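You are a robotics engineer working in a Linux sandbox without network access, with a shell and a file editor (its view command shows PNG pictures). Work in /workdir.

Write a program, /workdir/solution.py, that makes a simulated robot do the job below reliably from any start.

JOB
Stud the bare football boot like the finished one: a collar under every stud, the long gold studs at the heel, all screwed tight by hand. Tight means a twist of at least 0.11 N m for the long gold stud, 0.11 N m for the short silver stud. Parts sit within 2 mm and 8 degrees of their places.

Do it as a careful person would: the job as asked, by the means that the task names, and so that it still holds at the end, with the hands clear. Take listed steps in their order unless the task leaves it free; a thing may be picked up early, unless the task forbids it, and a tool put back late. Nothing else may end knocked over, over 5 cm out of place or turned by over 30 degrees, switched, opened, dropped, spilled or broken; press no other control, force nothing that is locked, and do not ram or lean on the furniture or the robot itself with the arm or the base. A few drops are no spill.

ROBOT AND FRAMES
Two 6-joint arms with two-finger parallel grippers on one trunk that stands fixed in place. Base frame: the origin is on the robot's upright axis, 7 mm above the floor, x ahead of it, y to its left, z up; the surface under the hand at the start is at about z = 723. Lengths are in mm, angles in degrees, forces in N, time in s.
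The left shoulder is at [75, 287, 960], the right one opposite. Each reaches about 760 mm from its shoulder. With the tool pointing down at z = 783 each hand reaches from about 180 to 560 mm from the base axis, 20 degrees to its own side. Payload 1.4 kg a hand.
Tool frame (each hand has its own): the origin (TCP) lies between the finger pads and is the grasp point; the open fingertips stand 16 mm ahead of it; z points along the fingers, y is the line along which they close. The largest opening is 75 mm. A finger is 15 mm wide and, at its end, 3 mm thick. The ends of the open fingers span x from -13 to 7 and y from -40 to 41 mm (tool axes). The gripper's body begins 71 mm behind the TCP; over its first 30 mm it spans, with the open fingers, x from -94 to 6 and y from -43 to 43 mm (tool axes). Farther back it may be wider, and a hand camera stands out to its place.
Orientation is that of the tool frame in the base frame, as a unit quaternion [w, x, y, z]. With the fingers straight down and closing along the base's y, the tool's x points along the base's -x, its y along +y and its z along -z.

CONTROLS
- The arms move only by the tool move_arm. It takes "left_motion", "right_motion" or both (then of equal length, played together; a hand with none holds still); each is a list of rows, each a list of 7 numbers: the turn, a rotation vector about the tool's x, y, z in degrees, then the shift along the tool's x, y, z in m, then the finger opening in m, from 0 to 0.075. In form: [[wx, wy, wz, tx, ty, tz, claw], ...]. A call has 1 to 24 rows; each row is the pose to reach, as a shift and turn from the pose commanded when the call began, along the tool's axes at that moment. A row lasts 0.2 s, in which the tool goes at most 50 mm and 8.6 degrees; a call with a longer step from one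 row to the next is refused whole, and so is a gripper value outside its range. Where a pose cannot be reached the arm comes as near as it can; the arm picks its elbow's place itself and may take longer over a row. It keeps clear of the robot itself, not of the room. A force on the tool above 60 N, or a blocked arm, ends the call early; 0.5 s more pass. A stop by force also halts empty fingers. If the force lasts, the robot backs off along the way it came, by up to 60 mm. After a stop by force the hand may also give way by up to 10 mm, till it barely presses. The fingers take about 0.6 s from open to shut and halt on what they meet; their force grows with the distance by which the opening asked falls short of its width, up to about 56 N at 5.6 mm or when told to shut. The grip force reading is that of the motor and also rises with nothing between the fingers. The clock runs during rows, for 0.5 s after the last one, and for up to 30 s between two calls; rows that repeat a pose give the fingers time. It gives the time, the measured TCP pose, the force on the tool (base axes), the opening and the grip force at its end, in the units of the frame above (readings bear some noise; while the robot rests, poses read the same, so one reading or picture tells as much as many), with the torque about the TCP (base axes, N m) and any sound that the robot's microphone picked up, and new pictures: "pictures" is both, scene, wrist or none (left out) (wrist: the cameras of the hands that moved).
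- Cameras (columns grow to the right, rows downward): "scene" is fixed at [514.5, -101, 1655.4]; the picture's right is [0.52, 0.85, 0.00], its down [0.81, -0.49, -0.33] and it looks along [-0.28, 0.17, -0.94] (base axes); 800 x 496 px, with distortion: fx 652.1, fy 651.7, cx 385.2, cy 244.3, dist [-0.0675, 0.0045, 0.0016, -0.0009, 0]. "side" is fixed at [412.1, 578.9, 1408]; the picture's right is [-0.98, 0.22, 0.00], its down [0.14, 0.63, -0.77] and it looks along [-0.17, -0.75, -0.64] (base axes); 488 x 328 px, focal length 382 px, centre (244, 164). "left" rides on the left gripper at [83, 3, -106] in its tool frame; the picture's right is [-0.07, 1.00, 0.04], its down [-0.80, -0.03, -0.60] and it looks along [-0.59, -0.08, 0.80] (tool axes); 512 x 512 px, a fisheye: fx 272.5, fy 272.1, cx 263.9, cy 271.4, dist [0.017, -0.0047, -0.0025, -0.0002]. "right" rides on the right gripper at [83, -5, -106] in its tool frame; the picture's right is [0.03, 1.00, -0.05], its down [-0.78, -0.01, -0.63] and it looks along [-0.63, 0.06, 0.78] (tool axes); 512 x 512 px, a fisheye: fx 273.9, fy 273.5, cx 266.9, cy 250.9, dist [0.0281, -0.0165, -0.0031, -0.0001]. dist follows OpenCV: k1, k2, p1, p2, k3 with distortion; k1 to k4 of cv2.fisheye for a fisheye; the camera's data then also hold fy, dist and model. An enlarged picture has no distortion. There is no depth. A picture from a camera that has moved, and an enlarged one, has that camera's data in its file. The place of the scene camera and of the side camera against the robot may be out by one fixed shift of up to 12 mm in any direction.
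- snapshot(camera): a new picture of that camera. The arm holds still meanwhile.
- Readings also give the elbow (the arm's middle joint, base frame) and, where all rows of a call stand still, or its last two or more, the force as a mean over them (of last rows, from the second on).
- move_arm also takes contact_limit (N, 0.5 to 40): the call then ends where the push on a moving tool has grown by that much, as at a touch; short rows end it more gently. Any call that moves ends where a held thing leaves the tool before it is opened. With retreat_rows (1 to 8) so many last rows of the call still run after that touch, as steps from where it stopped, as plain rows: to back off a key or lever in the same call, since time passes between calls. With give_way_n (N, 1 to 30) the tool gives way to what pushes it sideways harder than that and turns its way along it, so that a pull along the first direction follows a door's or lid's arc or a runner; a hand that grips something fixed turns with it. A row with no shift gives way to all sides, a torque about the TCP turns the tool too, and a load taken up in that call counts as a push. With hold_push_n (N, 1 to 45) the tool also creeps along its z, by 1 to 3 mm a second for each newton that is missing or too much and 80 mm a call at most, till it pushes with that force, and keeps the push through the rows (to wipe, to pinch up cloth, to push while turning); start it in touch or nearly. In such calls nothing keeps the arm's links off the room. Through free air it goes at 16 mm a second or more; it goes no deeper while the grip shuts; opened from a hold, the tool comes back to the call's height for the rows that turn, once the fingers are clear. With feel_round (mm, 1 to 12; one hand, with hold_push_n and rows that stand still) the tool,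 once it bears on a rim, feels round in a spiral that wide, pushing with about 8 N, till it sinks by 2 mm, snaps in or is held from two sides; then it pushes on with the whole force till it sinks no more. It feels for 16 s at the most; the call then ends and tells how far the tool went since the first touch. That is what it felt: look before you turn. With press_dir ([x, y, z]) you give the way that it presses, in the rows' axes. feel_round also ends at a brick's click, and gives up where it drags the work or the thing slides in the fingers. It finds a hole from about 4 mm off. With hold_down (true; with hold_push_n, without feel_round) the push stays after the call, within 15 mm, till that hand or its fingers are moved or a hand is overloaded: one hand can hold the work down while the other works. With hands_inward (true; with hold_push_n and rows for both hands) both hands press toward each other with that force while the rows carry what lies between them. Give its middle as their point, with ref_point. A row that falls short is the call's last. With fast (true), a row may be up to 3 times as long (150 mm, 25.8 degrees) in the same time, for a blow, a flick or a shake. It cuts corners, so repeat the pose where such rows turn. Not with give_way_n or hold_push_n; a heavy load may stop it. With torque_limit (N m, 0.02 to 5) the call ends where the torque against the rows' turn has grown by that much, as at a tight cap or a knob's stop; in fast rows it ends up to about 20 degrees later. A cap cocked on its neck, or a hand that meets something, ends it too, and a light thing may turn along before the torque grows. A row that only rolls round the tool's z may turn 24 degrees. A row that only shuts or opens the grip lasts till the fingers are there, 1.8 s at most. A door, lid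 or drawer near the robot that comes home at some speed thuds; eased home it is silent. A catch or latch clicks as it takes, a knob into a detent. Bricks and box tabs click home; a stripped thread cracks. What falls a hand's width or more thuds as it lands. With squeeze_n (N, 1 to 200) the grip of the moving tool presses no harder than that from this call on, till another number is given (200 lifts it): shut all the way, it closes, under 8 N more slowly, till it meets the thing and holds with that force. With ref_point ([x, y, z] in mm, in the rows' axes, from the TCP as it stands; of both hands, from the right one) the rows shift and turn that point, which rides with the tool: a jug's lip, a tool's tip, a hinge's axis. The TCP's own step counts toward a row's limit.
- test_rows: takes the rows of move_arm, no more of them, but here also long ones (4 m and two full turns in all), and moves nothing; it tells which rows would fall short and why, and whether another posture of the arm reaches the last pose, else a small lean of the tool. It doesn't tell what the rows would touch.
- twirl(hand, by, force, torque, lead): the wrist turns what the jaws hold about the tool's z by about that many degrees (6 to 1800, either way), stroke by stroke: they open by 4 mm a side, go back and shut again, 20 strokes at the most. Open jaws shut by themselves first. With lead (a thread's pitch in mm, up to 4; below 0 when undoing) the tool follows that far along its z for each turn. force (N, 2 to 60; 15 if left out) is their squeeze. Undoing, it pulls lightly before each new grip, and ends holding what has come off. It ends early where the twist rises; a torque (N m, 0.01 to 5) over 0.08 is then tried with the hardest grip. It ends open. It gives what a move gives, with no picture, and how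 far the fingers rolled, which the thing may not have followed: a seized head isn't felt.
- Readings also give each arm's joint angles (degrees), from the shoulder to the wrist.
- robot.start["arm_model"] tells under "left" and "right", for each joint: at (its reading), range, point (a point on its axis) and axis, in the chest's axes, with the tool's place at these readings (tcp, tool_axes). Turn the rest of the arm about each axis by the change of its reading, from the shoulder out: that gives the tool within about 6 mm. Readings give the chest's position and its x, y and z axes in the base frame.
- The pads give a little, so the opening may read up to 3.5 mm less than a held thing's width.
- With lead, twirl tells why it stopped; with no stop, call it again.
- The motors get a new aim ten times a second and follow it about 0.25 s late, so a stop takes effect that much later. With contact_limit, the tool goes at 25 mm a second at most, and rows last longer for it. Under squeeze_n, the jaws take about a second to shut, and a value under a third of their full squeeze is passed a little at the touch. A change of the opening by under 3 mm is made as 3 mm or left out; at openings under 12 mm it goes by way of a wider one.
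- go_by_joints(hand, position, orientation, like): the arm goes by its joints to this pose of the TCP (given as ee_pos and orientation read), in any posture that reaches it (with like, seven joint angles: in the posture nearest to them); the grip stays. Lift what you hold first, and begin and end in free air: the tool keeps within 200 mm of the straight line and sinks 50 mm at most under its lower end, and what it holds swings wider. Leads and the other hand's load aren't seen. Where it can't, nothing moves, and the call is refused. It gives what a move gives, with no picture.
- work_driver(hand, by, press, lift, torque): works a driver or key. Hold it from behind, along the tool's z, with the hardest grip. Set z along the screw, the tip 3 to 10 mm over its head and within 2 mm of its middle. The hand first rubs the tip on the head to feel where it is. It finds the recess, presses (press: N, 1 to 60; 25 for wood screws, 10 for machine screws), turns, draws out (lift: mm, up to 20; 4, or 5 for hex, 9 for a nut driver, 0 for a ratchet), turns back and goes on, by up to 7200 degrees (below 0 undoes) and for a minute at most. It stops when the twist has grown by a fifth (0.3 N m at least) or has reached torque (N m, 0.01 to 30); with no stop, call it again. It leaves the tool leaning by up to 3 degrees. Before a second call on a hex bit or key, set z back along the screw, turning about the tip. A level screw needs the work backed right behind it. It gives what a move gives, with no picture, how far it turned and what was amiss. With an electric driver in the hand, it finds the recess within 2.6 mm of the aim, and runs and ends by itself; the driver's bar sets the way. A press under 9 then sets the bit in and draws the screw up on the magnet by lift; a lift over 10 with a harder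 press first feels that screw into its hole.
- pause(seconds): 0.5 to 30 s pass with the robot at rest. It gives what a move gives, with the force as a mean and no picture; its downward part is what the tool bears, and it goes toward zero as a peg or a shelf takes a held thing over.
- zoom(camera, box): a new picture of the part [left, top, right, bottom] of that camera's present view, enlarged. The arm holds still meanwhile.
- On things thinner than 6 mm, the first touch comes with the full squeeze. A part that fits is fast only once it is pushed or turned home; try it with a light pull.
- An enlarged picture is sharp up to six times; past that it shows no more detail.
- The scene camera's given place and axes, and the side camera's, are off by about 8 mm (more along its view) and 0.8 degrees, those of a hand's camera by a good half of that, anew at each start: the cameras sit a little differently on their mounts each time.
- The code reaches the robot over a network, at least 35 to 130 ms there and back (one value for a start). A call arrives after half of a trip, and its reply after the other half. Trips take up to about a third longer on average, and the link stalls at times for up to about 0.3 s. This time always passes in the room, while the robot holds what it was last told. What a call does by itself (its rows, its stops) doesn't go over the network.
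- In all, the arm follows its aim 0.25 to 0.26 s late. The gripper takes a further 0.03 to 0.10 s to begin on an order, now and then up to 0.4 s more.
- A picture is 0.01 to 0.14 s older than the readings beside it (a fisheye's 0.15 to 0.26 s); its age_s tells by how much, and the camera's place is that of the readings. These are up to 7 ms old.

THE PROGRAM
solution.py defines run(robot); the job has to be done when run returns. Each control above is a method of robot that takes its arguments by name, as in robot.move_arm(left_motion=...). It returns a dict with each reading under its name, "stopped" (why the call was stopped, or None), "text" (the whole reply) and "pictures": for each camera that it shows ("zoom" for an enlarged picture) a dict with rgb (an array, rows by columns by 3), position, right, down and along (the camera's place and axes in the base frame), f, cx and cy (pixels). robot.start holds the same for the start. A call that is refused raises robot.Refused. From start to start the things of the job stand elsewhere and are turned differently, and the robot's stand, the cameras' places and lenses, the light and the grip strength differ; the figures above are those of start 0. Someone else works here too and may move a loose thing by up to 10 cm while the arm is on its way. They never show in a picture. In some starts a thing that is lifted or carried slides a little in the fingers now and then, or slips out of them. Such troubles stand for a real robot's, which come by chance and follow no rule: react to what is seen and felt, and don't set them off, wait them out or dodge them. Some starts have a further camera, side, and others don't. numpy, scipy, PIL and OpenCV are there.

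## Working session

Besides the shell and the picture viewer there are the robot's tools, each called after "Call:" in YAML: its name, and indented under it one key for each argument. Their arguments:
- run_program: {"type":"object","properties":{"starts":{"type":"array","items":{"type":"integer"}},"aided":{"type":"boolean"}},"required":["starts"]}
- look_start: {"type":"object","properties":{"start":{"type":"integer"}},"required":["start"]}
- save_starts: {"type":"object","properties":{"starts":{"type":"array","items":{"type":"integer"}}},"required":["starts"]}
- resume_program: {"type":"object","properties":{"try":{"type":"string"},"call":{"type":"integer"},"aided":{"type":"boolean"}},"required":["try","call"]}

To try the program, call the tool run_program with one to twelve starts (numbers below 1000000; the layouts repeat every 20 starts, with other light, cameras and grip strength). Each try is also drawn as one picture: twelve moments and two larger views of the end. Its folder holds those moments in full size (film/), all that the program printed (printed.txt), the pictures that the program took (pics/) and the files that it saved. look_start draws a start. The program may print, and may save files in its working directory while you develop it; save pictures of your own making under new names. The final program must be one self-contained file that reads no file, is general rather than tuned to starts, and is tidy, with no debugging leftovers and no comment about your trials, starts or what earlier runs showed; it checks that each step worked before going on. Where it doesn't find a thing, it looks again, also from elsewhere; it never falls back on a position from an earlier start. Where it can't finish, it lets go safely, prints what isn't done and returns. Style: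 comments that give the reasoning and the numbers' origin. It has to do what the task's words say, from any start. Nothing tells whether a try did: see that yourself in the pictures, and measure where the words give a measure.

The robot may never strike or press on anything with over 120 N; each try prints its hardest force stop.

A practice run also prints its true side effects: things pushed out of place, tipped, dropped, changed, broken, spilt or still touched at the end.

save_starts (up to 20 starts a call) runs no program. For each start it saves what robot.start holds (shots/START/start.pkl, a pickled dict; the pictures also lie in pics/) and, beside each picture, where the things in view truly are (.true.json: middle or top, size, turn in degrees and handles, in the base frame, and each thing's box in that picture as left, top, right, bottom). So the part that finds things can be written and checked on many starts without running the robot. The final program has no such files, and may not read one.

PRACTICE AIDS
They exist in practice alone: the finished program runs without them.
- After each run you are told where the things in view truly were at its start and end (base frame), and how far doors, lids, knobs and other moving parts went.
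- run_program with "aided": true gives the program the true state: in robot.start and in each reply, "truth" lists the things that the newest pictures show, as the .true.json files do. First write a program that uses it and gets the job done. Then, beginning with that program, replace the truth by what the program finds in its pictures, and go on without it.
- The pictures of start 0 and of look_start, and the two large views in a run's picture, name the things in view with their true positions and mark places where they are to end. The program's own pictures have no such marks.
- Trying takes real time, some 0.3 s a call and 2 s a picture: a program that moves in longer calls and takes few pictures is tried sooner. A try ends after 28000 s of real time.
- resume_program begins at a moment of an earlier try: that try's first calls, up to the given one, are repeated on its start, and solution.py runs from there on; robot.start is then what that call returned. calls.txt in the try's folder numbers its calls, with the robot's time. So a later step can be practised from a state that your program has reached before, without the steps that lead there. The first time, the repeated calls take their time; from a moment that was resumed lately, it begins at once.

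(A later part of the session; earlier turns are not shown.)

```bash
cd /workdir && cat dev/src/50_arm.py dev/src/80_plans.py
```

```text
# ---------------------------------------------------------------------------------------------
# Moving a soft arm exactly
# ---------------------------------------------------------------------------------------------


class Setback(Exception):
    """A step did not work out; the job looks again and tries anew."""


class Arm:
    """Drives one arm joint by joint, through the poses that move_arm takes.

    A joint sticks till its aim is some way ahead, so every aim leads by that joint's friction.
    When it breaks free it jumps by about half a degree, which is millimetres at the fingers;
    smaller steps are made by kicks that last one row. Both figures are tuned as the arm works.
    """

    PLAY = np.array([0.15, 0.03, 0.02, 0.015, 0.04, 0.02])  # how far a motor can be from its link, either way
    GEAR_LOSS = np.array([0, 0.09, 0.11, 0.45, 0.45, 0.45])  # degrees more of friction for a N m of load
    STIFFNESS = np.radians([80, 80, 80, 10, 10, 10])  # N m a degree
    KICK_GAIN = np.array([0.45, 0.55, 0.55, 0.4, 0.35, 0.5])  # degrees moved for a degree more of kick
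    MARGIN = 4  # degrees kept from the ends of a joint's range, for the lead and the kicks

    def __init__(self, robot, hand, calibration):
        self.robot, self.hand, self.calibration = robot, hand, calibration
        self.chain = calibration.chains[hand]
        # One row for each way that a joint can go.
        self.friction = np.array([[0.42, 0.58, 0.52, 0.65, 0.8, 0.8], [0.42, 0.42, 0.2, 0.55, 0.8, 0.8]])
        self.kick = np.array([[0.8, 0.95, 0.7, 0.6, 1.1, 0.95], [0.8, 0.65, 0.45, 0.55, 1.1, 0.95]])
        self.sides = np.ones(6)  # the way that each joint went last
        self.idle_twists = [0.1] * 5  # torques read while a stud turns freely; at first, the wrist's friction
        self.balked = []  # postures in which the robot would not go on
        self.angles = self.anchor = self.chain.zero
        self.read(robot.start)
        self.aim, self.opening = self.measured, min(self.width, 75)

    def read(self, reply):
        """Joint angles come rounded to 0.1 degrees; the tool's pose sharpens them."""
        w, *vector = reply[self.hand + "_orientation"]
        self.measured = pose(Rotation.from_quat([*vector, w]).as_matrix(), reply[self.hand + "_ee_pos"])
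        motors = np.array(reply[self.hand + "_joint angles"])[JOINTS]
        tool, slopes = self.chain.slopes(motors)
        weighted = slopes.T / np.square([0.12, 0.12, 0.12, 0.07, 0.07, 0.07])
        motors += np.linalg.solve(weighted @ slopes + np.eye(6) / 0.03 ** 2,
                                  weighted @ step_between(tool, self.measured))
        angles = np.clip(self.angles, motors - self.PLAY, motors + self.PLAY)
        anchor = np.clip(self.anchor, angles - 0.7, angles + 0.7)  # going to and fro on the spot is no travel
        self.calibration.moved(self.hand, anchor - self.anchor)
        self.angles, self.anchor, self.width, self.reply = angles, anchor, reply[self.hand + "_grip_width"], reply

    @property
    def grip(self):
        return self.calibration.grip(self.hand, self.angles)

    @property
    def gap(self):
        """The opening in the board's millimetres."""
        return self.width / self.calibration.scale

    @property
    def outward(self):
        """The level direction away from the shoulder."""
        return unit(np.cross(self.slopes()[3:, 1], Z))

    def fingers(self, detail=0):
        return [Thing(shapes[detail], self.grip @ shift(side * self.gap / 2 * Y)) for side, shapes in FINGERS.items()]

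    def solve(self, grips, spare=0):
        """Joint angles for grip frames, with so many degrees to spare; NaN where there are none."""
        angles = self.calibration.solve(self.hand, grips)
        # Near a straight elbow or a folded wrist, small steps of the tool take large ones of the joints.
        low = self.chain.low + self.MARGIN + [0, 0, 24, 0, 12, 0] + spare
        high = self.chain.high - self.MARGIN - [0, 0, 20, 0, 12, 0] - spare
        return np.where(((angles > low) & (angles < high)).all(-1, keepdims=True), angles, np.nan)

    def slopes(self, point=(0, 0, 0), angles=None):
        """The step, in the board's axes, of a point of the grip frame for a degree of each joint."""
        angles = self.angles if angles is None else angles
        slopes = self.chain.slopes(angles + self.calibration.bend(self.hand, angles), PAD_CORNER + point)[1]
        back = axes_of(self.calibration.on_board(pose()))
        return np.concatenate([back @ slopes[..., :3, :] / self.calibration.scale, back @ slopes[..., 3:, :]], -2)

    def resting(self, angles):
        """An aim that moves nothing: midway between the two that would."""
        return angles + (self.friction[1] - self.friction[0]) / 2

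    def leading(self, angles, kicking=False):
        """An aim that draws each joint on to its angle, the way that it is going, or that just kicks it free."""
        table, stickiness = (self.kick, 1.4) if kicking else (self.friction, 1)
        drag = stickiness * self.GEAR_LOSS * np.abs(self.chain.load(angles))
        return angles + self.sides * (self.PLAY + np.where(self.sides > 0, table[1], table[0]) + drag)

    def pressing(self, force, angles):
        """How far the aims must lie beyond the joints for the grip to bear down with a force."""
        return -force * np.degrees(self.slopes(angles=angles)[..., 2, :]) / 1000 / self.STIFFNESS

    def take_pose(self, tool):
        """Goes to a pose of the base frame. Rows count from the last aim, and this makes it known."""
        x, y, z, w = Rotation.from_matrix(axes_of(tool)).as_quat().tolist()
        reply = self.robot.go_by_joints(hand=self.hand, position=place_of(tool).tolist(), orientation=[w, x, y, z])
        self.read(reply)
        self.aim = self.measured if reply["stopped"] else tool

    def play(self, steps, **options):
        """One call of move_arm, with steps that count from the last aim."""
        rows = np.c_[turn_of(axes_of(steps)), place_of(steps) / 1000, np.full(len(steps), self.opening / 1000)]
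        reply = self.robot.move_arm(**{self.hand + "_motion": rows.tolist()}, **options)
        self.read(reply)
        if reply["stopped"] or "out of reach" in reply["text"]:
            #P P('BALK', self.angles, [l for l in reply['text'].split('\n') if not l.startswith(('time','left_','right_','chest'))])
            self.aim = self.measured
            if not reply["stopped"]:
                self.balked.append(self.angles)
                self.take_pose(self.measured)
            raise Setback(f"the {self.hand} arm did not get to its aim: {reply['stopped'] or 'out of reach'}")
        self.aim = self.aim @ steps[-1]

    def send(self, aims):
        """Plays joint aims, one a row. A step beyond a row's 50 mm or 8.6 degrees is divided."""
        tools = [self.aim]
        for tool in self.chain.forward(np.clip(aims, self.chain.low + 0.5, self.chain.high - 0.5)):
            step = step_between(tools[-1], tool)
            parts = int(max(norm(step[:3]) / 48, norm(step[3:]) / 8.3)) + 1
            tools.extend(nudge(tools[-1], np.outer(np.arange(1, parts + 1) / parts, step)))
        for first in range(1, len(tools), 24):
            self.play(inverse(self.aim) @ np.array(tools[first:first + 24]))

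    def relax(self):
        self.send([self.resting(self.angles)])

    def set_fingers(self, gap, squeeze=200):
        self.opening = float(np.clip(gap * self.calibration.scale, 0, 75))
        for _ in range(3):
            self.play(pose()[None], squeeze_n=squeeze)
            if abs(self.width - self.opening) < 1.5 or self.reply[self.hand + "_grip_force"] > min(0.7 * squeeze, 30):
                break

    def follow(self, path, pace=1.0, press=None):
        """Goes through a list of joint angles, easing in and out; at pace 1, with 150 mm a second.
        A move in touch with something names the force, if only 0, with which to press down."""
        corners = np.vstack([self.angles, path])
        fine = np.vstack([corners[:1], *(np.linspace(a, b, 9)[1:] for a, b in zip(corners, corners[1:]))])
        tools = self.chain.forward(fine)
        steps = step_between(tools[:-1], tools[1:])
        rows = np.max([norm(steps[:, :3]) / 30, norm(steps[:, 3:]) / 6, np.abs(np.diff(fine, axis=0)).max(1) / 8], 0)
        clock = np.r_[0, np.cumsum(rows / pace + 1e-9)]
        calls = np.linspace(0, clock[-1], int(clock[-1] / 17) + 2)  # with the easing, 17 rows fill a call
        for begin, end in zip(calls, calls[1:]):
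            speeds = np.convolve(np.ones(int(end - begin) + 1), np.ones(3))
            times = begin + (end - begin) * np.r_[0, np.cumsum(speeds)] / speeds.sum()
            angles = np.column_stack([np.interp(times, clock, joint) for joint in fine.T])
            aims = []
            for row in range(1, len(angles)):
                trend = angles[min(row + 1, len(angles) - 1)] - angles[max(row - 2, 0)]
                self.sides = np.where(np.abs(trend) > 0.04, np.sign(trend), self.sides)
                aims.append(np.where(np.abs(trend) > 0.04, self.leading(angles[row]), self.resting(angles[row])))
            aims = np.array(aims + [aims[-1], self.resting(angles[-1])])
            self.send(aims + self.pressing(press or 0, np.vstack([angles[1:], angles[-1], angles[-1]])))
            if press is None:
                short = np.clip((angles[-1] - self.angles) * self.sides, -0.5, 0.5) * (np.abs(trend) > 0.3)
                self.friction[np.int32(self.sides > 0), range(6)] += 0.2 * short
                self.friction = np.clip(self.friction, -0.2, 1.6)

    def jog(self, step):
        """Moves the joints by a small step; those with none stay stuck where they are."""
        if np.abs(step).max() > 1.8:
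            self.follow([self.angles + step], 0.3)
            return
        step = step / max(1, np.abs(step).max() / 0.9)
        if step[1] * step[2] > 0:  # kicked the same way at once, shoulder and elbow would need more than a row
            self.jog(step * [0, 0, 1, 0, 0, 0])
            step[2] = 0
        size, before, self.sides = np.abs(step), self.angles, np.where(step, np.sign(step), self.sides)
        rest = self.resting(before + step / 2)
        kick = self.leading(before, kicking=True) + step / self.KICK_GAIN
        self.send([np.where(size > 0, kick, rest), rest])
        short = np.clip(size - (self.angles - before) * self.sides, -0.3, 0.3)
        stuck = short > 0.75 * size
        self.kick[np.int32(self.sides > 0), range(6)] += (0.4 * short / self.KICK_GAIN + 0.06 * stuck) * (size > 0)
        self.kick = np.clip(self.kick, -0.2, 2.2)

    def best_step(self, error, slopes):
        """The joint step that best removes an error. Each joint that moves adds its own scatter
        (about 0.07 degrees and a quarter of its step), so as few move as will do."""
        best = (np.inf, None)
        noise = (slopes ** 2).sum(0)
        for moving in itertools.product((1, 0), repeat=6):
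            used = slopes * moving
            step = np.linalg.solve(used.T @ used + np.diag(0.003 * noise + 1e-6), used.T @ error)
            scatter = np.square([0.12, 0.08, 0.07, 0.07, 0.08, 0.08]) + np.minimum(step ** 2 / 16, 0.04)
            cost = np.square(used @ step - error).sum() + (noise * scatter) @ moving
            if any(moving) and cost < best[0]:
                best = (cost, step)
        return best[1]

    def miss(self, goal, tolerance, axes, rider):
        """How many tolerances a frame that rides on the grip is from its goal, and the joints' effect on that."""
        weight = np.kron(np.eye(2), axes.T) / np.array(tolerance)[:, None]
        return weight @ step_between(self.grip @ rider, goal), weight @ self.slopes(place_of(rider))

    def settle(self, goal, tolerance, axes=np.eye(3), rider=np.eye(4), tries=14):
        """Jogs till the rider is within the tolerances (along and about the axes) of its goal.
        Gives how many tolerances it is off."""
        urgency, kick = np.ones(6), self.kick.copy()
        for _ in range(tries):
            error, slopes = self.miss(goal, tolerance, axes, rider)
            if np.abs(error).max() <= 1:
                break
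            self.jog(self.best_step(urgency * error, urgency[:, None] * slopes))
            urgency[3:] *= np.where(np.abs(error[3:]) > 1, 1.5, 1)  # a turn that stays wrong takes the coarser joints
        self.kick = np.minimum(self.kick, kick + 0.15)  # a joint may only have stuck because the hand was in touch
        #P P('    settle', _, self.miss(goal, tolerance, axes, rider)[0] * tolerance)
        return np.abs(self.miss(goal, tolerance, axes, rider)[0]).max()

    def path(self, grips):
        """The joint angles for grip frames that were planned before; they may use up half the margin."""
        angles = self.solve(grips, spare=-self.MARGIN / 2)
        if np.isnan(angles).any():
            raise Setback(f"the {self.hand} arm cannot reach that far")
        return angles

    def sink(self, distance, ahead=0):
        """Lowers the grip with the shoulder alone, and swings it ahead with the wrist: joints that
        stay stuck cannot spoil the aim. Where it is held up, the arm presses with 0.3 N for each mm."""
        slopes = self.slopes()[:3, [1, 3]]
        step = np.linalg.lstsq(slopes, distance * unit(slopes[:, 0]) + ahead * self.outward, rcond=None)[0]
        self.follow([self.angles + step @ np.eye(6)[[1, 3]]], 0.1, press=0)

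    def glide(self, goal, pace=0.3, press=None):
        """Takes the grip frame straight to a goal."""
        step = step_between(self.grip, goal)
        parts = int(max(norm(step[:3]) / 10, norm(step[3:]) / 5)) + 1
        self.follow(self.path(nudge(self.grip, np.outer(np.arange(1, parts + 1) / parts, step))), pace, press)


# ---------------------------------------------------------------------------------------------
# Planning. The sole is too high and too far off for a hand that points straight down, so the
# hand leans, and holds parts with the corner of its pads. Its "hold" is the tilt that it has
# while the part is upright. A stud that lies is taken from its head's side with the fingers
# swung back, which gives a hold of 90 degrees more than the tilt.
# ---------------------------------------------------------------------------------------------

BITE = 3.1  # the pads' corner reaches past the waist, to 0.9 mm short of what the part is set on
SEAT = COLLAR.top - SINK  # how high over its socket a tight stud's hexagon lies
TURNING_HEIGHT = SEAT + 4.2  # the pads' corner then has half the hexagon, and keeps off the collar
PAD_WIDTH = 13.5
OPEN = 30  # leaves 6 mm beside a collar, and as much between a finger and the next socket's
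SETTING_TILTS = {0: (42, 36, 48, 52, 30, 56), 90: (58, 54, 63, 66), 180: ()}  # by stance, the best first
LEANS = {COLLAR: 10, GOLD: 0, SILVER: 0}  # how far a part leans back toward the hand as it is set on
BENDS = (50, 42, 30)  # of the elbow, the best first: it is straight at 14 degrees, and small steps stray near there

Grasp = namedtuple("Grasp", "cost arm part grip gap direct")
Swing = namedtuple("Swing", "bend grips")


def stance(part):
    """0 for a part that is upright, 90 for one that lies and 180 for one that is upside down."""
    return 90 * round(np.degrees(np.arccos(np.clip(part.axis[2], -1, 1))) / 90)


def holds_for(part):
    """The holds that a grasp on a resting part should give, the best first."""
    return [tilt - LEANS[part.shape] for tilt in SETTING_TILTS[stance(part)]]


def hold_of(held):
    return np.degrees(np.arctan2(-held.axis[0], -held.axis[2]))


def as_held(part, grip):
    """The part in the grip frame, once the pads have centred and squared it."""
    ahead = level_axes(grip)[:, 0]
    axis = np.copysign(1, part.axis @ ahead) * ahead if stance(part) == 90 else part.axis
    axis = unit(axis @ axes_of(grip) * [1, 0, 1])
    held = Thing(part.shape, pose(np.c_[Y, np.cross(axis, Y), axis]))
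    return Thing(part.shape, shift(carry(inverse(grip), part.waist) * [1, 0, 1] - held.waist) @ held.frame)


def grips_on(part, yaws, tilts):
    """Grip frames that have a resting part's waist well inside the pads."""
    lying = stance(part) == 90
    # How far the fingertips reach down past the waist: beside a part that lies, nearly to the floor.
    depth = (HEX_FLATS / 2 - 0.5 if lying else BITE) + (2 if lying and part.shape is COLLAR else 0)
    rise, slope = depth if lying else 1, np.tan(np.radians(np.maximum(tilts, 1)))
    # The thread gives a stud a tug as it takes, and a stud stands high enough for a deeper bite.
    bite = BITE + (0.4 if part.shape is COLLAR else 2)
    back = np.where(tilts < 0, bite, (np.minimum(rise / slope, PAD_WIDTH) - rise * slope) / 2)
    up = PAD_WIDTH * np.sin(np.radians(np.maximum(-tilts, 0))) - depth
    return pose(attitude(yaws, tilts), part.waist - back[:, None] * (about(Z, yaws) @ X) + np.outer(up, Z))


def swing(bench, arm, socket, grip, count):
    """A run of at least so many poses, 10 degrees apart and clockwise, that a grip frame can take round a
    socket, and the bend that the elbow keeps in it. The frame is given as heading along X, with the socket
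    for its origin."""
    centre = bench.sockets[socket]
    grips = pose(about(Z, bench.heading(arm, centre) + np.arange(130, -131, -10)), centre) @ grip
    ignoring = [bench.held, bench.fitted.get((socket, STUDS[socket]))]
    elbows = np.where(bench.space(arm, OPEN, ignoring).access(grips, spare=1), arm.solve(grips)[:, 2], 0)
    for bend in BENDS:
        for run in sorted(np.split(np.arange(len(grips)), np.nonzero(np.diff(elbows > bend))[0] + 1), key=len)[::-1]:
            if elbows[run[0]] > bend and len(run) >= count:
                return Swing(bend, grips[run])
    return Swing(0, grips[:0])


def stretch(bench, socket, grips, count):
    """So many grip frames from the middle of a run, beginning where no other stud blocks the camera's view."""
    studs = [part.waist for (at, shape), part in bench.fitted.items() if at != socket and shape is not COLLAR]
    studs = carry(inverse(grips[:len(grips) - count + 1]), np.reshape(studs, (-1, 3)))
    blocked = ((np.abs(studs[..., 1]) < HEX_CORNERS) & (studs[..., 2] < 0) & (norm(studs) < 140)).any(1)
    first = (100 * blocked + np.abs(np.arange(len(blocked)) - (len(blocked) - 1) / 2)).argmin()
    return grips[first:first + count]


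def ease(bench, arm, socket, shape, hold):
    """The elbow's bend as the arm sets a part on the socket with that hold, and turns a stud by 60
    degrees; 0 if it cannot."""
    grip = pose(attitude(0, hold + LEANS[shape]), set_on(shape).waist - BITE * Z)
    return swing(bench, arm, socket, grip, 4 if shape is COLLAR else 8).bend


def good_holds(bench, arm, socket, parts):
    """The holds on these parts with which the arm sets one as easily as either arm could, once it was put down."""
    shape = parts[0].shape
    usual = max(ease(bench, either, socket, shape, tilt - LEANS[shape]) for either in bench.arms.values()
                for tilt in SETTING_TILTS[0 if shape is COLLAR else 90])
    holds = dict.fromkeys(hold for part in parts for hold in holds_for(part))
    return [hold for hold in holds if ease(bench, arm, socket, shape, hold) >= max(usual, BENDS[-1])]


def best_grasp(bench, arm, part, holds, like=None):
    """The arm's best way to take a part, or None. It is direct if it gives one of the holds."""
    lying, proper = stance(part) == 90, [hold - stance(part) for hold in holds_for(part)] or [42, 52, 30]
    tilts = proper + ([0, 8, 15, 30, 44] if lying else [15, 0])
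    # Hard by the rack, the hand may have to move ahead or aside till the part is only just inside its pads.
    offsets = ([0, -2, 2, -4, 4, -7, 7], [0, -2, 2]) if lying else ([0], [0])
    turns, tilts, ahead, aside = grid(np.arange(0, 360, 10), tilts, *offsets)
    yaws = turns + lying * yaw_of(part.axis)
    sides = about(Z, yaws) @ Y
    grips = shift(ahead[:, None] * np.cross(sides, Z) + aside[:, None] * sides) @ grips_on(part, yaws, tilts)
    across, _, inward = -carry(inverse(grips) @ part.frame, np.outer([4, part.shape.top - 4], Z)).T
    inside = (ahead == 0) | (np.min([across, inward, PAD_WIDTH - across], 0) > 1.8).any(0)
    direct = (np.isin(tilts + stance(part), holds) & (turns * lying == 0) & (ahead == 0) & (aside == 0)
              & (abs(part.axis[2]) * lying < 0.1))
    makeshift = (100 + 25 * lying * np.abs(np.sin(np.radians(turns))) + np.abs(tilts - (10 if lying else 44)) / 3
                 + 2 * np.abs(ahead) + np.abs(aside))
    cost = np.where(direct, np.abs(tilts - proper[0]), np.where(inside, makeshift, np.inf))
    cost += np.abs((yaws + 180 - bench.heading(arm, part.waist)) % 360 - 180) / 20
    for miss in bench.misses:
        cost += 40 * (norm(step_between(miss, grips)) < 15)
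    if like is not None:
        cost -= 8 * (norm(step_between(like, grips)[:, 3:]) < 6)
    # The fingers open by 7 mm a side more than the part is wide, or by less where it is cramped.
    gaps = np.array([21, 25, 29, 33, 41])
    spare = gaps[:, None] / 2 - np.abs(sides @ (part.corners - part.waist).T - aside[:, None]).max(1)
    costs = cost + np.interp(spare, [1.8, 3.2, 7, 10], [30, 12, 0, 0], np.inf, np.inf)
    best = Grasp(np.inf, *[None] * 5)
    for low, high in itertools.pairwise((-np.inf, 10, 50, 108, 120, 135, 150, 170, np.inf)):
        for gap, cost in zip(gaps, costs):
            tried = np.nonzero((cost >= low) & (cost < min(high, best.cost)))[0]
            rooms = bench.space(arm, gap, [part]).access(grips[tried]) if len(tried) else np.zeros(0)
            if rooms.any():
                tried, rooms = tried[rooms > 0], rooms[rooms > 0]
                stretched = np.interp(arm.solve(grips[tried])[:, 2], BENDS[::-1], [130, 40, 0])
                totals = cost[tried] + 6 * np.maximum(2.8 - rooms, 0) + stretched
                if totals.min() < best.cost:
                    k = tried[totals.argmin()]
                    best = Grasp(totals.min(), arm, part, grips[k], gap, direct[k])
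    return best if best.arm else None


def choose_grasp(bench, arms, parts, socket, like=None):
    """The best way to take one of the parts, or None. Changing arms is only worth it for a direct grasp."""
    found = []
    for rank, arm in enumerate(arms):
        holds = good_holds(bench, arm, socket, parts)
        grasps = [best_grasp(bench, arm, part, holds, like) for part in parts]
        found += [(grasp.cost + 50 * rank, grasp) for grasp in grasps if grasp]
        if any(cost < 50 for cost, _ in found):
            break
    return min(found, key=lambda pair: pair[0])[1] if found else None


def grasp_neighbour(bench, parts):
    """A way to take the nearest other part out of the way, or None."""
    distance = {other: min(norm(other.waist - part.waist) for part in parts) for other in bench.loose if other not in parts}
    grasps = (best_grasp(bench, arm, other, []) for other in sorted(distance, key=distance.get) if distance[other] < 70
              for arm in (bench.working, bench.other(bench.working)))
    return next(filter(None, grasps), None)


def clear_spots(bench):
    """Places on the board and the table, 25 mm from any edge and 40 mm from any other part."""
    xs, ys = grid(np.arange(-175, -20, 28.0), np.arange(-380, 221, 40.0))
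    spots = np.c_[xs, ys, np.full(len(xs), -1.0)]
    beyond = np.abs(spots[:, :2]) - BOARD[3:5] - BOARD[6]
    spots[:, 2] = np.where(beyond.max(1) > 0, TABLE_Z, 0)
    others = np.array([*PEGS, *(part.waist for part in bench.loose)])
    return spots[(np.abs(beyond.max(1)) > 20) & (distances(spots, RACK[None])[:, 0] > 20)
                 & (norm(spots[:, None] - others).min(1) > 40)]


def resting_place(bench, socket):
    """The grip frame at which to put the held part down, if possible so that a direct grasp can follow."""
    arm, held = bench.working, bench.held
    # A stud would topple if it were stood on its thread. The last 20 degrees a part may drop by itself.
    wanted = (hold_of(held) - np.array([0, 90, -90] if held.shape is COLLAR else [90, -90]) + 180) % 360 - 180
    tilts = np.clip(wanted, -38, 44)  # beyond these, the gripper's body or its camera meets the floor
    tilt = tilts[np.maximum(np.abs(tilts - wanted), 20).argmin()]
    part = Thing(held.shape, pose(attitude(0, tilt)) @ held.frame)
    height = 0.5 - min(part.corners[:, 2].min(), PAD_WIDTH * np.sin(np.radians(min(tilt, 0))))
    spots = clear_spots(bench)
    index, yaws = grid(np.arange(len(spots)), np.arange(0, 360, 20))
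    moves = pose(about(Z, yaws), spots[index] + height * Z)
    moves = moves[bench.space(arm, arm.gap + 14, [held]).access(moves @ pose(attitude(0, tilt))) > 2.4]
    if not len(moves):
        raise Setback(f"there is no place to put the {held.shape.name} down")
    merit = np.zeros(len(moves))
    for taker in (arm, bench.other(arm)):
        holds = good_holds(bench, taker, socket, [part])
        for rank, hold in enumerate(holds):
            grip = grips_on(part, np.array([yaw_of(part.axis) * stance(part) / 90]), np.array([hold - stance(part)]))
            space = bench.space(taker, OPEN + 8, [held])  # with room for the part to land a little off
            merit = np.maximum(merit, (space.access(moves @ grip, spare=6) > 2.4) * (1000 - 100 * rank))
            if merit.any():
                break
        if merit.any():
            break
    #P P('  resting', hold_of(held), tilt, len(moves), (merit > 0).sum(), taker.hand, holds)
    merit -= norm(place_of(moves) - place_of(arm.grip)) + 200 * (moves[:, 0, 3] < -160)  # not by the table's edge
    return moves[merit.argmax()] @ pose(attitude(0, tilt))


def best_stroke(bench, arm, socket):
    """The grip frames of the widest stroke round a stud, with the socket for their origin; None if there
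    is none. Its flats come round every 60 degrees, and the closing pads make up for 10 that are missing."""
    runs = [swing(bench, arm, socket, pose(attitude(0, hold), TURNING_HEIGHT * Z), 6) for hold in (42, 48, 36, 54, 60)]
    grips = max(runs, key=lambda run: (run.bend, min(len(run.grips) // 6, 3))).grips
    counts = [count for count in (6, 7, 12, 13, 18, 19) if count <= len(grips)]
    return shift(-bench.sockets[socket]) @ stretch(bench, socket, grips, counts[-1]) if counts else None
```

```bash
cd /workdir && cat dev/tr; grep -n "STEP\|SETBACK" runs/036_start58/trace.txt; cat runs/036_start58/printed.txt | tail -12
```

```text
#!/bin/bash
# dev/tr RUN from to [grep-v pattern]
awk -v a=$2 -v b=$3 '{n=substr($1,2)+0; if(n>=a&&n<=b)print}' /workdir/runs/$1/trace.txt | grep -Ev "${4:-^$}" | sed -E 's/ +/ /g; s/\[ /[/g; s/ \]/]/g; s/([ [-])0\./\1./g' | cut -c1-170
1:[6] STEP 0 collar time 7.30
58:[97] STEP 1 collar time 135.50
84:[132] STEP 2 collar time 179.50
114:[173] STEP 3 collar time 227.60
144:[223] STEP 4 collar time 282.40
170:[268] STEP 5 collar time 334.80
200:[317] STEP 0 long gold stud time 392.60
394:[640] STEP 1 short silver stud time 820.40
497:[947] STEP 2 short silver stud time 1206.90
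603:[1139] STEP 3 long gold stud time 1509.00
716:[1366] STEP 4 short silver stud time 1829.10
842:[1597] STEP 5 short silver stud time 2160.00
far heel: long gold stud on its collar, twisted with 0.29 N m
far middle: short silver stud on its collar, twisted with 0.33 N m
far toe: short silver stud on its collar, twisted with 0.26 N m
near heel: long gold stud on its collar, twisted with 0.28 N m
near middle: short silver stud on its collar, twisted with 0.32 N m
near toe: short silver stud on its collar, twisted with 0.29 N m
All six studs are on their collars and tight.
```

```bash
cd /workdir && dev/tr 036_start58 173 268 settle; echo ......; dev/tr 036_start58 1139 1230 settle; cat dev/src/70_bench.py
```

```text
[173] fitted collar 32.40 [.04 .02 -.54] [-1.45 .01] free [-1.39 .06 -.26]
[173] STEP 3 collar time 227.60
[173] grasp right collar [-104.55 67.5 10.] cost .20 gap 33 yaw 40.00 tilt 32.00 True
[176] look 5 missing -2 [-.31 -.92 -.21] boot [.73 -1.73 -.12]
[177] examine collar 61.05 [.07 .13 -.01] [. . 1.] [.01 . 1.]
[179] look 5 missing -2 [-.35 .11 .18] boot [.62 -1.38 -.05]
[182] look 5 missing -2 [.1 .3 .39] boot [.55 -.9 .02]
[197] closed 16.87 19.60 [-.31 .31 -.22 -.43 .23 -.27]
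[198] bring 3 collar hold 31.55 run 11 corner [-.64 . 4.69]
[200] look 11 missing -8 [.86 -2.81 .46] boot [.3 -.07 .09]
[201] held [48.55 11.81 41.27] [.88 .13 -.16 .23 .24] gap 16.87
[201] off [-1.9 -1.95 37.64]
[203] look 10 missing -8 [-2.1 2.88 -.62] boot [.1 -.64 .12]
[204] held [49.05 11.52 41.69] [.01 . .01 -.16 -.01] gap 16.87
[204] off [-.99 3.4 4.81]
[212] look 10 missing -8 [.15 .26 .43] boot [.38 -.45 .12]
[213] held [49.55 9.73 -3.1] [.24 -.02 -.03 -.06 -.06] gap 16.87
[213] off [1.05 -.12 6.15]
[216] look 10 missing -8 [.16 .15 .19] boot [.36 -.18 .13]
[217] held [50.05 9.01 -12.2] [.11 -.01 -.02 .03 -.01] gap 16.87
[217] off [.25 -.04 5.41]
[218] down [-.85 .05 -.56]
[218] slid [-.85 .04 -.55] 4.57
[219] slid [1.19 .07 -2.74] 2.38
[222] look 11 missing -8 [.23 .05 -.2] boot [.53 .11 .12]
[223] fitted collar 49.70 [-. -.2 -.31] [-1.05 .03] free [-2.38 -.22 .14]
[223] STEP 4 collar time 282.40
[223] grasp right collar [-51.35 120.7 10.] cost .21 gap 33 yaw 40.00 tilt 32.00 True
[226] look 2 missing 0 [-.44 -1.04 -.52] boot [.55 .12 .16]
[227] examine collar 60.35 [.13 .09 -.06] [. . 1.] [.01 . 1.]
[229] look 3 missing 0 [-.29 -.37 -.32] boot [.59 .12 .16]
[232] look 2 missing 0 [-.27 -.2 -.1] boot [.58 .11 .16]
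[248] closed 16.87 19.60 [-.28 .01 .35 -.06 -.31 .49]
[249] bring 4 collar hold 32.20 run 15 corner [-.9 . 5.22]
[251] look 9 missing -6 [1.29 -2.38 1.34] boot [.68 .59 .09]
[252] held [47.05 12.07 39.99] [.8 .11 .11 .12 .24] gap 16.87
[252] off [-.34 -1.72 39.31]
[254] look 8 missing -6 [-.68 2.75 .36] boot [.81 -.07 .05]
[255] held [49.2 13.26 41.82] [.34 -.04 -.06 -.07 -.01] gap 16.87
[255] off [.49 4.32 5.74]
[261] look 8 missing -6 [.35 -.23 .2] boot [.57 -.5 .15]
[262] held [48.55 10.92 8.12] [-.07 .01 .01 .01 -.] gap 16.87
[262] off [.29 -.03 5.19]
[263] down [-.92 -.03 -1.2]
[263] slid [-.92 -.02 -1.19] 4.18
[264] slid [.65 -.01 -3.6] 1.76
[267] look 9 missing -6 [.26 .12 .39] boot [.45 -.5 .1]
[268] fitted collar 38.05 [.04 .18 -.45] [-1.16 -.36] free [-1.02 .14 -.25]
[268] STEP 5 collar time 334.80
[268] grasp right collar [-51.35 14.3 10.] cost .22 gap 33 yaw 40.00 tilt 32.00 True
......
[1139] fitted short 42.45 [-.13 .24 8.05] [.07 -.01] free [-.87 .24 8.]
[1139] STEP 3 long gold stud time 1509.00
[1139] grasp right long gold stud [-82.44 -236.6 16.1] cost .15 gap 29 yaw 10.00 tilt 42.00 True
[1142] look 9 missing -4 [2.86 -1.3 1.29] boot [-.2 1.9 -.03]
[1143] examine long gold stud 45.80 [.26 .68 -.24] [-.01 -.01 1.] [. .01 1.]
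[1145] look 6 missing -2 [-.29 .75 -.1] boot [-.45 2.15 .04]
[1148] look 5 missing -2 [-.19 .02 -.28] boot [-.4 1.88 .05]
[1153] closed 12.35 22.50 [-.85 -.08 .2 -.33 .12 .71]
[1155] bring 3 long gold stud hold 42.03 run 11 corner [-.95 . 14.85]
[1157] look 9 missing -6 [-.71 1.74 -.46] boot [-.28 1.66 -.02]
[1158] held [43.25 18.36 36.89] [-1.12 .05 -.66 -7.25 -.13] gap 12.35
[1158] off [-4.64 4.62 35.31]
[1160] look 7 missing -6 [-.44 -.3 -.61] boot [.07 1.74 .02]
[1161] held [44.6 34.94 37.06] [-.08 . -.01 -.04 .05] gap 12.35
[1161] off [-1.21 -.67 6.87]
[1167] look 7 missing -6 [.25 -.15 .3] boot [.34 1.86 .07]
[1168] held [42.45 37.48 35.66] [.1 -.01 -.02 -.12 .12] gap 12.35
[1168] off [-.04 -.26 7.58]
[1169] down [.27 .55 .13]
[1170] turned [-3.16 .29 -5.52] 11.32
[1171] pull [1.11 .66 7.17 .41 -.73 -.01] 11.32
[1172] look 6 missing -4 [-.65 2.33 .13] boot [.29 1.7 -.02]
[1173] held [14.15 36.76 12.54] [-4.07 .01 1.94 -2.12 22.26] gap 11.32
[1173] off [-4.76 9.74 10.07]
[1177] look 4 missing -2 [.36 -1.47 -.76] boot [-.02 2.07 .15]
[1178] held [42.95 36.51 36.51] [.13 .09 .04 .33 -.03] gap 11.32
[1178] off [-.05 -3.58 9.16]
[1186] look 4 missing -2 [.17 -.35 .42] boot [.02 2.01 .11]
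[1187] held [36. 31.32 30.6] [-.45 -.05 -1.83 1.06 -.28] gap 11.11
[1187] off [.18 -.21 5.79]
[1188] down [.95 .7 -1.23]
[1189] turned [-.84 1.28 -2.11] 11.11
[1190] pull [.25 .2 .9 .16 -.14 -.05] 11.11
[1192] stroke right 12 54.00 74.30
[1195] look 5 missing -4 [1.89 -2.22 -.54] boot [-.08 2.37 -.48]
[1196] fitted long g 48.30 [.19 -.23 11.85] [.52 .31] free [.9 -.22 11.9]
[1201] closed 12.76 height 11.85 True 1595.70
[1202] ran [-.31 .34 -1.29] 11.32 .05
[1205] look 4 missing -4 [1.51 -1.11 -.52] boot [-.48 2.49 -.46]
[1206] fitted long g 53.50 [.22 -.07 11.8] [.43 .21] free [.89 -.08 11.86]
[1211] closed 12.76 height 11.80 True 1611.40
[1212] ran [-1.37 -.18 .16] 11.32 -.02
[1215] look 4 missing -4 [1.13 -1.17 -.27] boot [-.72 2.47 -.49]
[1216] fitted long g 54.80 [.15 -.05 11.63] [.57 .19] free [.68 -.05 11.67]
[1220] closed 12.76 height 11.63 True 1626.40
[1221] ran [-.29 -.77 .26] 11.52 .03
[1224] look 4 missing -4 [1.13 -1.45 -.05] boot [-.71 2.63 -.58]
[1225] fitted long g 48.15 [.06 -.09 11.4] [.28 .28] free [.32 -.09 11.42]
[1227] closed 12.76 height 11.40 True 1640.00
[1228] ran [-.96 -.35 -.29] 11.11 .02
# ---------------------------------------------------------------------------------------------
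# The bench: both arms, the cameras and what is known of the things
# ---------------------------------------------------------------------------------------------

FOLDED = np.array([0.0, -28, 110, 68, 90, 0])  # the hand drawn in, 15 cm above the boots
STUDS = [GOLD, SILVER, SILVER] * 2  # for each socket: the first of either row is at the heel
FINISHED_COLLARS = [Thing(COLLAR, shift(at)) for at in FINISHED_SOCKETS]
FINISHED_STUDS = [Thing(shape, shift(at + COLLAR.top * Z)) for shape, at in zip(STUDS, FINISHED_SOCKETS)]
BOOT_SCREENS = [Thing(Shape("boot", [block((45, 101), (-250, -35), (112, 143))]), shift(y * Y)) for y in (0, 305)]
SCREENS = [*BOOT_SCREENS, Thing(Shape("rack", [block((-95, -70), (-301, -38), (0, 11))]), pose()), *FINISHED_STUDS]
STOCK = [Thing(COLLAR, shift(at)) for at in PEGS]
BOTH_FINGERS = Shape("finger", [block((-60, 5), (-38, 38), (-70, 3))])
FINGER_ROOTS = Shape("finger", [block((-60, 3), (-60, 60), (-40, -17))])


def attitude(yaw, tilt):
    """The hand's axes: heading that way on the board, with the fingers swung forward from straight
    down by the tilt. Its camera then looks level at a tilt of 52 degrees, and straight down at -38."""
    return about(Z, yaw) @ about(Y, 180 - np.asarray(tilt))


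def level_axes(grip):
    """Ahead, to the left and up, for a hand whose fingers close level."""
    side = unit(grip[:3, 1] * [1, 1, 0])
    return np.c_[np.cross(side, Z), side, Z]


class Bench:
    def __init__(self, robot):
        self.robot, self.random = robot, np.random.default_rng(0)
        self.calibration = Calibration(robot.start)
        self.arms = {hand: Arm(robot, hand, self.calibration) for hand in HANDS}
        self.lenses = {name: Picture(robot.start["pictures"][name]) for name in (*HANDS, "scene")}
        self.fixed_marks = FINISHED_COLLARS + [Thing(RACK_HOLE, shift(at)) for at in RACK_HOLES]
        self.bushes = [Thing(BUSH, shift(at)) for at in SOCKETS]
        self.loose = list(STOCK)  # as last seen
        self.fitted = {}  # by socket and shape
        self.tight = set()  # the sockets that are done
        self.phantoms = []  # parts that a closer look did not bear out
        self.misses = []  # grip frames at which taking a part did not work out
        self.held = None  # the part in the working hand, in its grip frame
        self.working, self.surveyed = None, []

    @property
    def things(self):
        return self.loose + list(self.fitted.values())

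    @property
    def on_boot(self):
        return self.bushes + list(self.fitted.values())

    @property
    def sockets(self):
        return np.array([place_of(bush.frame) for bush in self.bushes])

    @property
    def carried(self):
        """The held part, in the board's frame."""
        return Thing(self.held.shape, self.working.grip @ self.held.frame)

    # Looking

    def angles_of(self, name):
        return self.arms[name].angles if name in HANDS else None

    def lens(self, name):
        """The camera's whole view as it stands now, to tell where things will show."""
        self.lenses[name].frame = self.calibration.camera(name, self.angles_of(name))
        return self.lenses[name]

    def picture(self, name, point=None, radius=0):
        """A new picture: the whole view, or one enlarged to so many millimetres round a point."""
        lens = self.lens(name)
        if point is None:
            picture = Picture(self.robot.snapshot(camera=name)["pictures"][name])
        else:
            half = lens.size * np.clip(radius * lens.grain(point) / lens.size[1], 1 / 12, 0.4)
            middle = np.clip(lens.pixels(point), half, lens.size - half)
            window = np.rint(np.r_[middle - half, middle + half]).astype(int).tolist()
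            picture = Picture(self.robot.zoom(camera=name, box=window)["pictures"]["zoom"])
        picture.frame = lens.frame
        picture.screens = (SCREENS + self.things + ([self.carried] if self.held else [])
                           + [finger for arm in self.arms.values() for finger in arm.fingers()])
        return picture

    def in_view(self, arm, posture, points):
        """Which points the hand's camera would show from above, well inside its picture and past the fingers."""
        lens = self.lenses[arm.hand]
        lens.frame = self.calibration.camera(arm.hand, posture)
        lens.screens = [*BOOT_SCREENS, Thing(BOTH_FINGERS, self.calibration.grip(arm.hand, posture))]
        ways = unit(points - place_of(lens.frame))
        return lens.shows(points) & (ways @ lens.frame[:3, 2] > 0.68) & (ways[:, 2] < -0.35)

    def marks(self):
        """The things whose places are known: those of the board itself, and collars on pegs and bushes."""
        return (self.fixed_marks + [part for part in self.loose if part in STOCK]
                + [thing for thing in self.on_boot if thing.shape in (BUSH, COLLAR)])

    def orange_marks(self):
        return np.array([mark.middle for mark in self.marks() if mark.shape is COLLAR])

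    def take_bearings(self, name, picture):
        """Corrects the calibration by the known marks in a picture; gives those that were seen."""
        calibration, angles, seen = self.calibration, self.angles_of(name), {}
        reach = 22 if name == "scene" else 9  # half way to the next mark, from above and from aslant
        for mark in self.marks():
            if picture.holds(mark.middle[None])[0]:
                doubt = calibration.doubt(name, angles, mark.middle, mark in self.on_boot)
                pixel = picture.sight(mark, min(reach, 1.5 + 3 * doubt))
                if pixel is not None:
                    seen[mark] = pixel
        if seen:
            points, pixels = np.array([mark.middle for mark in seen]), np.array(list(seen.values()))
            play = np.array([0.15 if mark in self.things else 0.07 for mark in seen])
            calibration.learn_marks(name, angles, picture, points, pixels, np.hypot(0.2, play * picture.grain(points)),
                                    [mark in self.on_boot for mark in seen])
        slide = calibration.boot() @ shift(SOCKETS[0]) @ inverse(self.bushes[0].frame)
        for thing in self.on_boot:
            thing.frame = slide @ thing.frame
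        return list(seen)

    def missing(self, picture, seen):
        """How many marks too few of the board, or of the boot, were seen. Nine in ten collars and
        bushes are made out where they show from above, so each that was makes up for two that were not."""
        tally = Counter()
        for mark in self.marks():
            from_above = unit(place_of(picture.frame) - mark.middle)[2] > 0.1 and mark.shape is not RACK_HOLE
            plain = from_above and picture.shows(mark.corners, mark).mean() > 0.8
            tally[mark in self.on_boot] += -2 if mark in seen else plain
        return max(tally.values())

    def look(self, point):
        """Takes the working hand's bearings and gives its close view of a point."""
        hand, picture = self.working.hand, self.picture(self.working.hand)
        #P g = self.working.grip
        for slide, allowed in ((0.1, 1), (2, 3)):  # things creep as the hand works, and slide farther at a knock
            self.calibration.loosen("board", slide)
            self.calibration.loosen("boot", 2 * slide)
            seen = self.take_bearings(hand, picture)
            #P P('    look', len(seen), 'missing', self.missing(picture, seen), step_between(g, self.working.grip)[:3], 'boot', self.calibration.get('boot'))
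            if self.missing(picture, seen) <= allowed:
                picture = self.picture(hand, point)
                self.take_bearings(hand, picture)
                return picture
        raise Setback("the board or the boot is not where it was")

    def find_board(self, name):
        picture = self.picture(name)
        return (self.calibration.find_board(name, self.angles_of(name), picture, self.orange_marks())
                and len(self.take_bearings(name, picture)) >= 6)

    # Getting about

    def other(self, arm):
        return self.arms["left" if arm.hand == "right" else "right"]

    def space(self, arm, gap=None, ignoring=()):
        things = [thing for thing in self.things if thing not in ignoring]
        held = self.held if arm is self.working and self.held not in ignoring else None
        other = self.other(arm)
        posture = FOLDED if other is self.working else other.angles  # it will have made way
        return Space(arm, gap or arm.gap, held, things, other, posture)

    def withdraw(self, arm):
        """Gets the hand slowly out of a tight place, past whatever stands between its fingers."""
        if self.space(arm).hand_room(arm.grip[None])[0] < Space.SLOW_ROOM:
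            between = [thing for thing in self.things if norm(thing.waist - place_of(arm.grip)) < 12]
            goal = shift(self.space(arm, ignoring=between).way_out(arm.grip[None])[0][0]) @ arm.grip
            if np.isfinite(arm.solve(goal, spare=-1)).all():
                arm.glide(goal, 0.25)

    def travel(self, arm, angles, gap=None):
        """Goes to a posture, opening or closing the fingers to a gap on the way."""
        self.withdraw(arm)
        if gap:
            arm.opening = gap * self.calibration.scale
        arm.follow(self.space(arm, max(gap or 0, arm.gap)).route(angles, self.random))

    def approach(self, grip, ignoring, gap=None):
        """Takes the working hand to the open place from which it can get to a grip frame."""
        way = self.space(self.working, gap, ignoring).way_out(grip[None])[0][0]
        self.travel(self.working, self.working.path(shift(way) @ grip), gap)

    def get_in_sight(self, point):
        """Takes the working hand to where a point shows just beyond its fingertips, from near and
        from above. Gives whether there is such a place."""
        arm, places = self.working, point + self.random.uniform([-160, -140, 50], [40, 140, 220], (1500, 3))
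        postures = arm.solve(pose(attitude(*self.random.uniform([-90, -30], [90, 40], (1500, 2)).T), places), spare=4)
        postures = postures[self.space(arm).room(postures) > 25]
        eyes = self.calibration.camera(arm.hand, postures)
        seen, steepness = carry(inverse(eyes), point), unit(place_of(eyes) - point)[:, 2]
        merit = unit(seen) @ unit(np.array([0, -0.35, 1])) - norm(seen) / 1000 + steepness / 4
        for posture in postures[np.argsort(-merit)]:
            if self.in_view(arm, posture, point + 12 * np.array([X, -X, Y, -Y])).all():
                self.travel(arm, posture)
                return True
        return False

    def park(self, arm):
        """Folds the arm and swings it outward, as far as the wall leaves room."""
        places = FOLDED + np.outer([-50, -35, -20, -10, 0], np.eye(6)[0])
        place = places[np.minimum(self.space(arm).room(places), 25).argmax()]
        if np.abs(place - arm.angles).max() > 3:
            self.travel(arm, place)

    def take_up(self, arm):
        """Makes this the arm that works; the other one keeps out of its way."""
        if self.working is not arm:
            self.park(self.other(arm))
            self.working = arm
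        if arm not in self.surveyed:
            self.survey(arm)

    def shoulder(self, arm):
        return place_of(self.calibration.on_board(shift(arm.chain.points[0])))

    def heading(self, arm, points):
        """The direction from the arm's shoulder to the points, as a yaw."""
        return yaw_of(points - self.shoulder(arm))

    def begin(self):
        """Draws both hands out of the scene camera's view and finds the board."""
        for arm in self.arms.values():
            if arm.measured[2, 3] < 980:  # beside the boots: straight up first
                arm.follow([arm.chain.solve(shift([-15, 0, 80]) @ arm.measured)], 0.6)
            arm.take_pose(arm.chain.forward(FOLDED))
        for arm in self.arms.values():
            arm.send([FOLDED] * 3)
        if not self.find_board("scene"):
            self.look_round()

    def look_round(self):
        """Finds the board with a hand, from high over the boots."""
        for swing, arm in itertools.product((20, 35, 0), self.arms.values()):
            arm.follow([FOLDED, FOLDED + [swing, 22, -18, 12, 0, 0]])
            found = self.find_board(arm.hand)
            arm.follow([FOLDED])
            if found:
                return
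        raise Setback("the board with the boots was not found")

    def next_view(self, arm, grips, early):
        """The posture that the calibration is least sure of, among those in which it can take its bearings,
        and whether that has to be by the pattern of the collars: outlines are only found within some mm."""
        postures = arm.solve(self.random.permutation(grips), spare=4)
        postures = postures[self.space(arm, 64).room(postures) > (40 if early else 25)]
        points = np.array([mark.middle for mark in self.marks()])
        shown = np.array([self.in_view(arm, posture, points) for posture in postures])
        collars = shown @ np.int32([mark.shape is COLLAR for mark in self.marks()])
        by_pattern = np.argsort(-np.minimum(collars, 12 if early else 9), kind="stable")[:12]
        postures = postures[np.r_[by_pattern, np.nonzero(shown.sum(1) >= 10)[0][:30]]]
        ahead = carry(self.calibration.grip(arm.hand, postures), 60 * Z)
        doubts = np.array([self.calibration.doubt(arm.hand, *view) for view in zip(postures, ahead)])
        best = (doubts * ((doubts < 3.5) | (np.arange(len(doubts)) < len(by_pattern)))).argmax()
        #P P('  view', postures[best].round(), doubts[best], np.median(doubts), self.in_view(arm, postures[best], points).sum())
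        return postures[best], doubts[best] >= 3.5

    def survey(self, arm):
        """Calibrates an arm: looks at the board from eight postures, and four times at the fingertips."""
        places = self.random.uniform([-220, -300, 190], [100, 280, 320], (2500, 3))
        yaws = self.heading(arm, places) + self.random.uniform(-95, 95, len(places))
        grips = pose(attitude(yaws, self.random.uniform(-30, 45, len(places))), places)
        views = fingers = 0
        self.calibration.begin_survey()
        for attempt in range(20):
            posture, by_pattern = self.next_view(arm, grips, views < 2)
            self.travel(arm, posture, (64, 22)[attempt % 2])
            grips = grips[norm(step_between(arm.grip, grips)) > 50]  # no view is taken twice
            if by_pattern:
                views += self.find_board(arm.hand)
            else:
                views += len(self.take_bearings(arm.hand, self.picture(arm.hand))) >= 6
            if fingers < 4:
                fingers += self.see_fingertips(arm)
            #P P('   views', views, fingers)
            if views >= 8 and fingers >= 4:
                self.surveyed.append(arm)
                self.calibration.end_survey(arm.hand)
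                #P P('SURVEY', arm.hand, attempt, 'scale', self.calibration.scale * 100, 'board', self.calibration.get('board'), 'eye', self.calibration.get(arm.hand), 'fr', arm.friction.mean(0))
                return
        raise Setback(f"the {arm.hand} hand's camera did not make out the board and its fingertips")

    def see_fingertips(self, arm):
        """Measures where the hand's camera sits against its fingertips."""
        picture = self.picture(arm.hand, carry(arm.grip, -6 * Z), arm.gap / 2 + 18)
        picture.screens = [Thing(FINGER_ROOTS, arm.grip)]
        tips = arm.fingers(detail=1)
        corners = np.array([place_of(tip.frame) for tip in tips])
        seen = [picture.sight(tip, 12) for tip in tips]
        if any(pixel is None for pixel in seen):
            return False
        moves = np.array([pixel - picture.pixels(tip.middle) for pixel, tip in zip(seen, tips)])
        points = np.outer(list(FINGERS), Y) * arm.width / 2
        self.calibration.learn_fingers(arm.hand, picture, points, picture.pixels(corners) + moves)
        return True
```

```bash
cd /workdir && cat dev/replay.py | head -50; dev/py dev/replay.py 036_start58 3 520 1161 1168 1173 1178 1187 1196
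```

```text
from u2 import *
class End(Exception): pass
class Fake:
    class Refused(Exception): pass
    def __init__(s,d,upto=10**9,fake=1):
        s.d=d;s.log=pickle.load(open(d+'/log.pkl','rb'))[:upto+1];s.k=0;s.fake=fake;s.names=sorted({f.split('_')[0] for f in os.listdir(d+'/pics')},key=int);s.start=s.get(0)
    def get(s,k):
        name,kw,o,n=s.log[k]
        if isinstance(o,str): raise s.Refused(o)
        o=dict(o);o['pictures']={c:dict(p,rgb=cv2.imread(f'{s.d}/pics/{s.names[n]}_{c}.png')[:,:,::-1]) for c,p in o['pictures'].items()};return o
    def __getattr__(s,name):
        def f(**kw):
            s.k+=1
            if s.k>=len(s.log): raise End()
            if s.log[s.k][0]!=name: raise End(f'diverged at {s.k}: {name} vs {s.log[s.k][0]}')
            return s.get(s.k)
        return f
def replay(d,upto=10**9,fake=1,src=None):
    """runs the program on a recorded try; returns (globals, {function name: locals}) at the point where it stops"""
    g={};exec(compile(open(src or (d+'/solution.py' if os.path.exists(d+'/solution.py') else '/workdir/solution.py')).read(),'sol','exec'),g);L={}
    try: g['run'](Fake(d,upto,fake))
    except Exception as e:
        if not isinstance(e,End): import traceback;traceback.print_exc()
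        elif e.args: print(e)
        tb=e.__traceback__
        while tb: L[tb.tb_frame.f_code.co_name]=dict(tb.tb_frame.f_locals);tb=tb.tb_next
    return g,L
def picfile(d,k):
    F=Fake.cache.setdefault(d,None) or Fake(d);Fake.cache[d]=F
    while isinstance(F.log[k][2],str) or not F.log[k][2]['pictures']: k-=1
    return f"{d}/pics/{F.names[F.log[k][3]]}_{list(F.log[k][2]['pictures'])[0]}.png"
Fake.cache={}
def sheet(d,ks,cols=3,size=450,gamma=.75):
    ims=[]
    for k in ks:
        im=cv2.imread(picfile(d,k));f=size/max(im.shape);im=cv2.resize(im,None,fx=f,fy=f,interpolation=cv2.INTER_AREA);o=np.zeros((size,size,3),np.uint8);o[:im.shape[0],:im.shape[1]]=255*(im/255)**gamma
        cv2.putText(o,str(k),(4,16),0,.5,(0,255,255),1);ims.append(o)
    show(ims,cols)
if __name__=='__main__': sheet('/workdir/runs/'+sys.argv[1],[int(a) for a in sys.argv[4:]],int(sys.argv[2]),int(sys.argv[3]))
```

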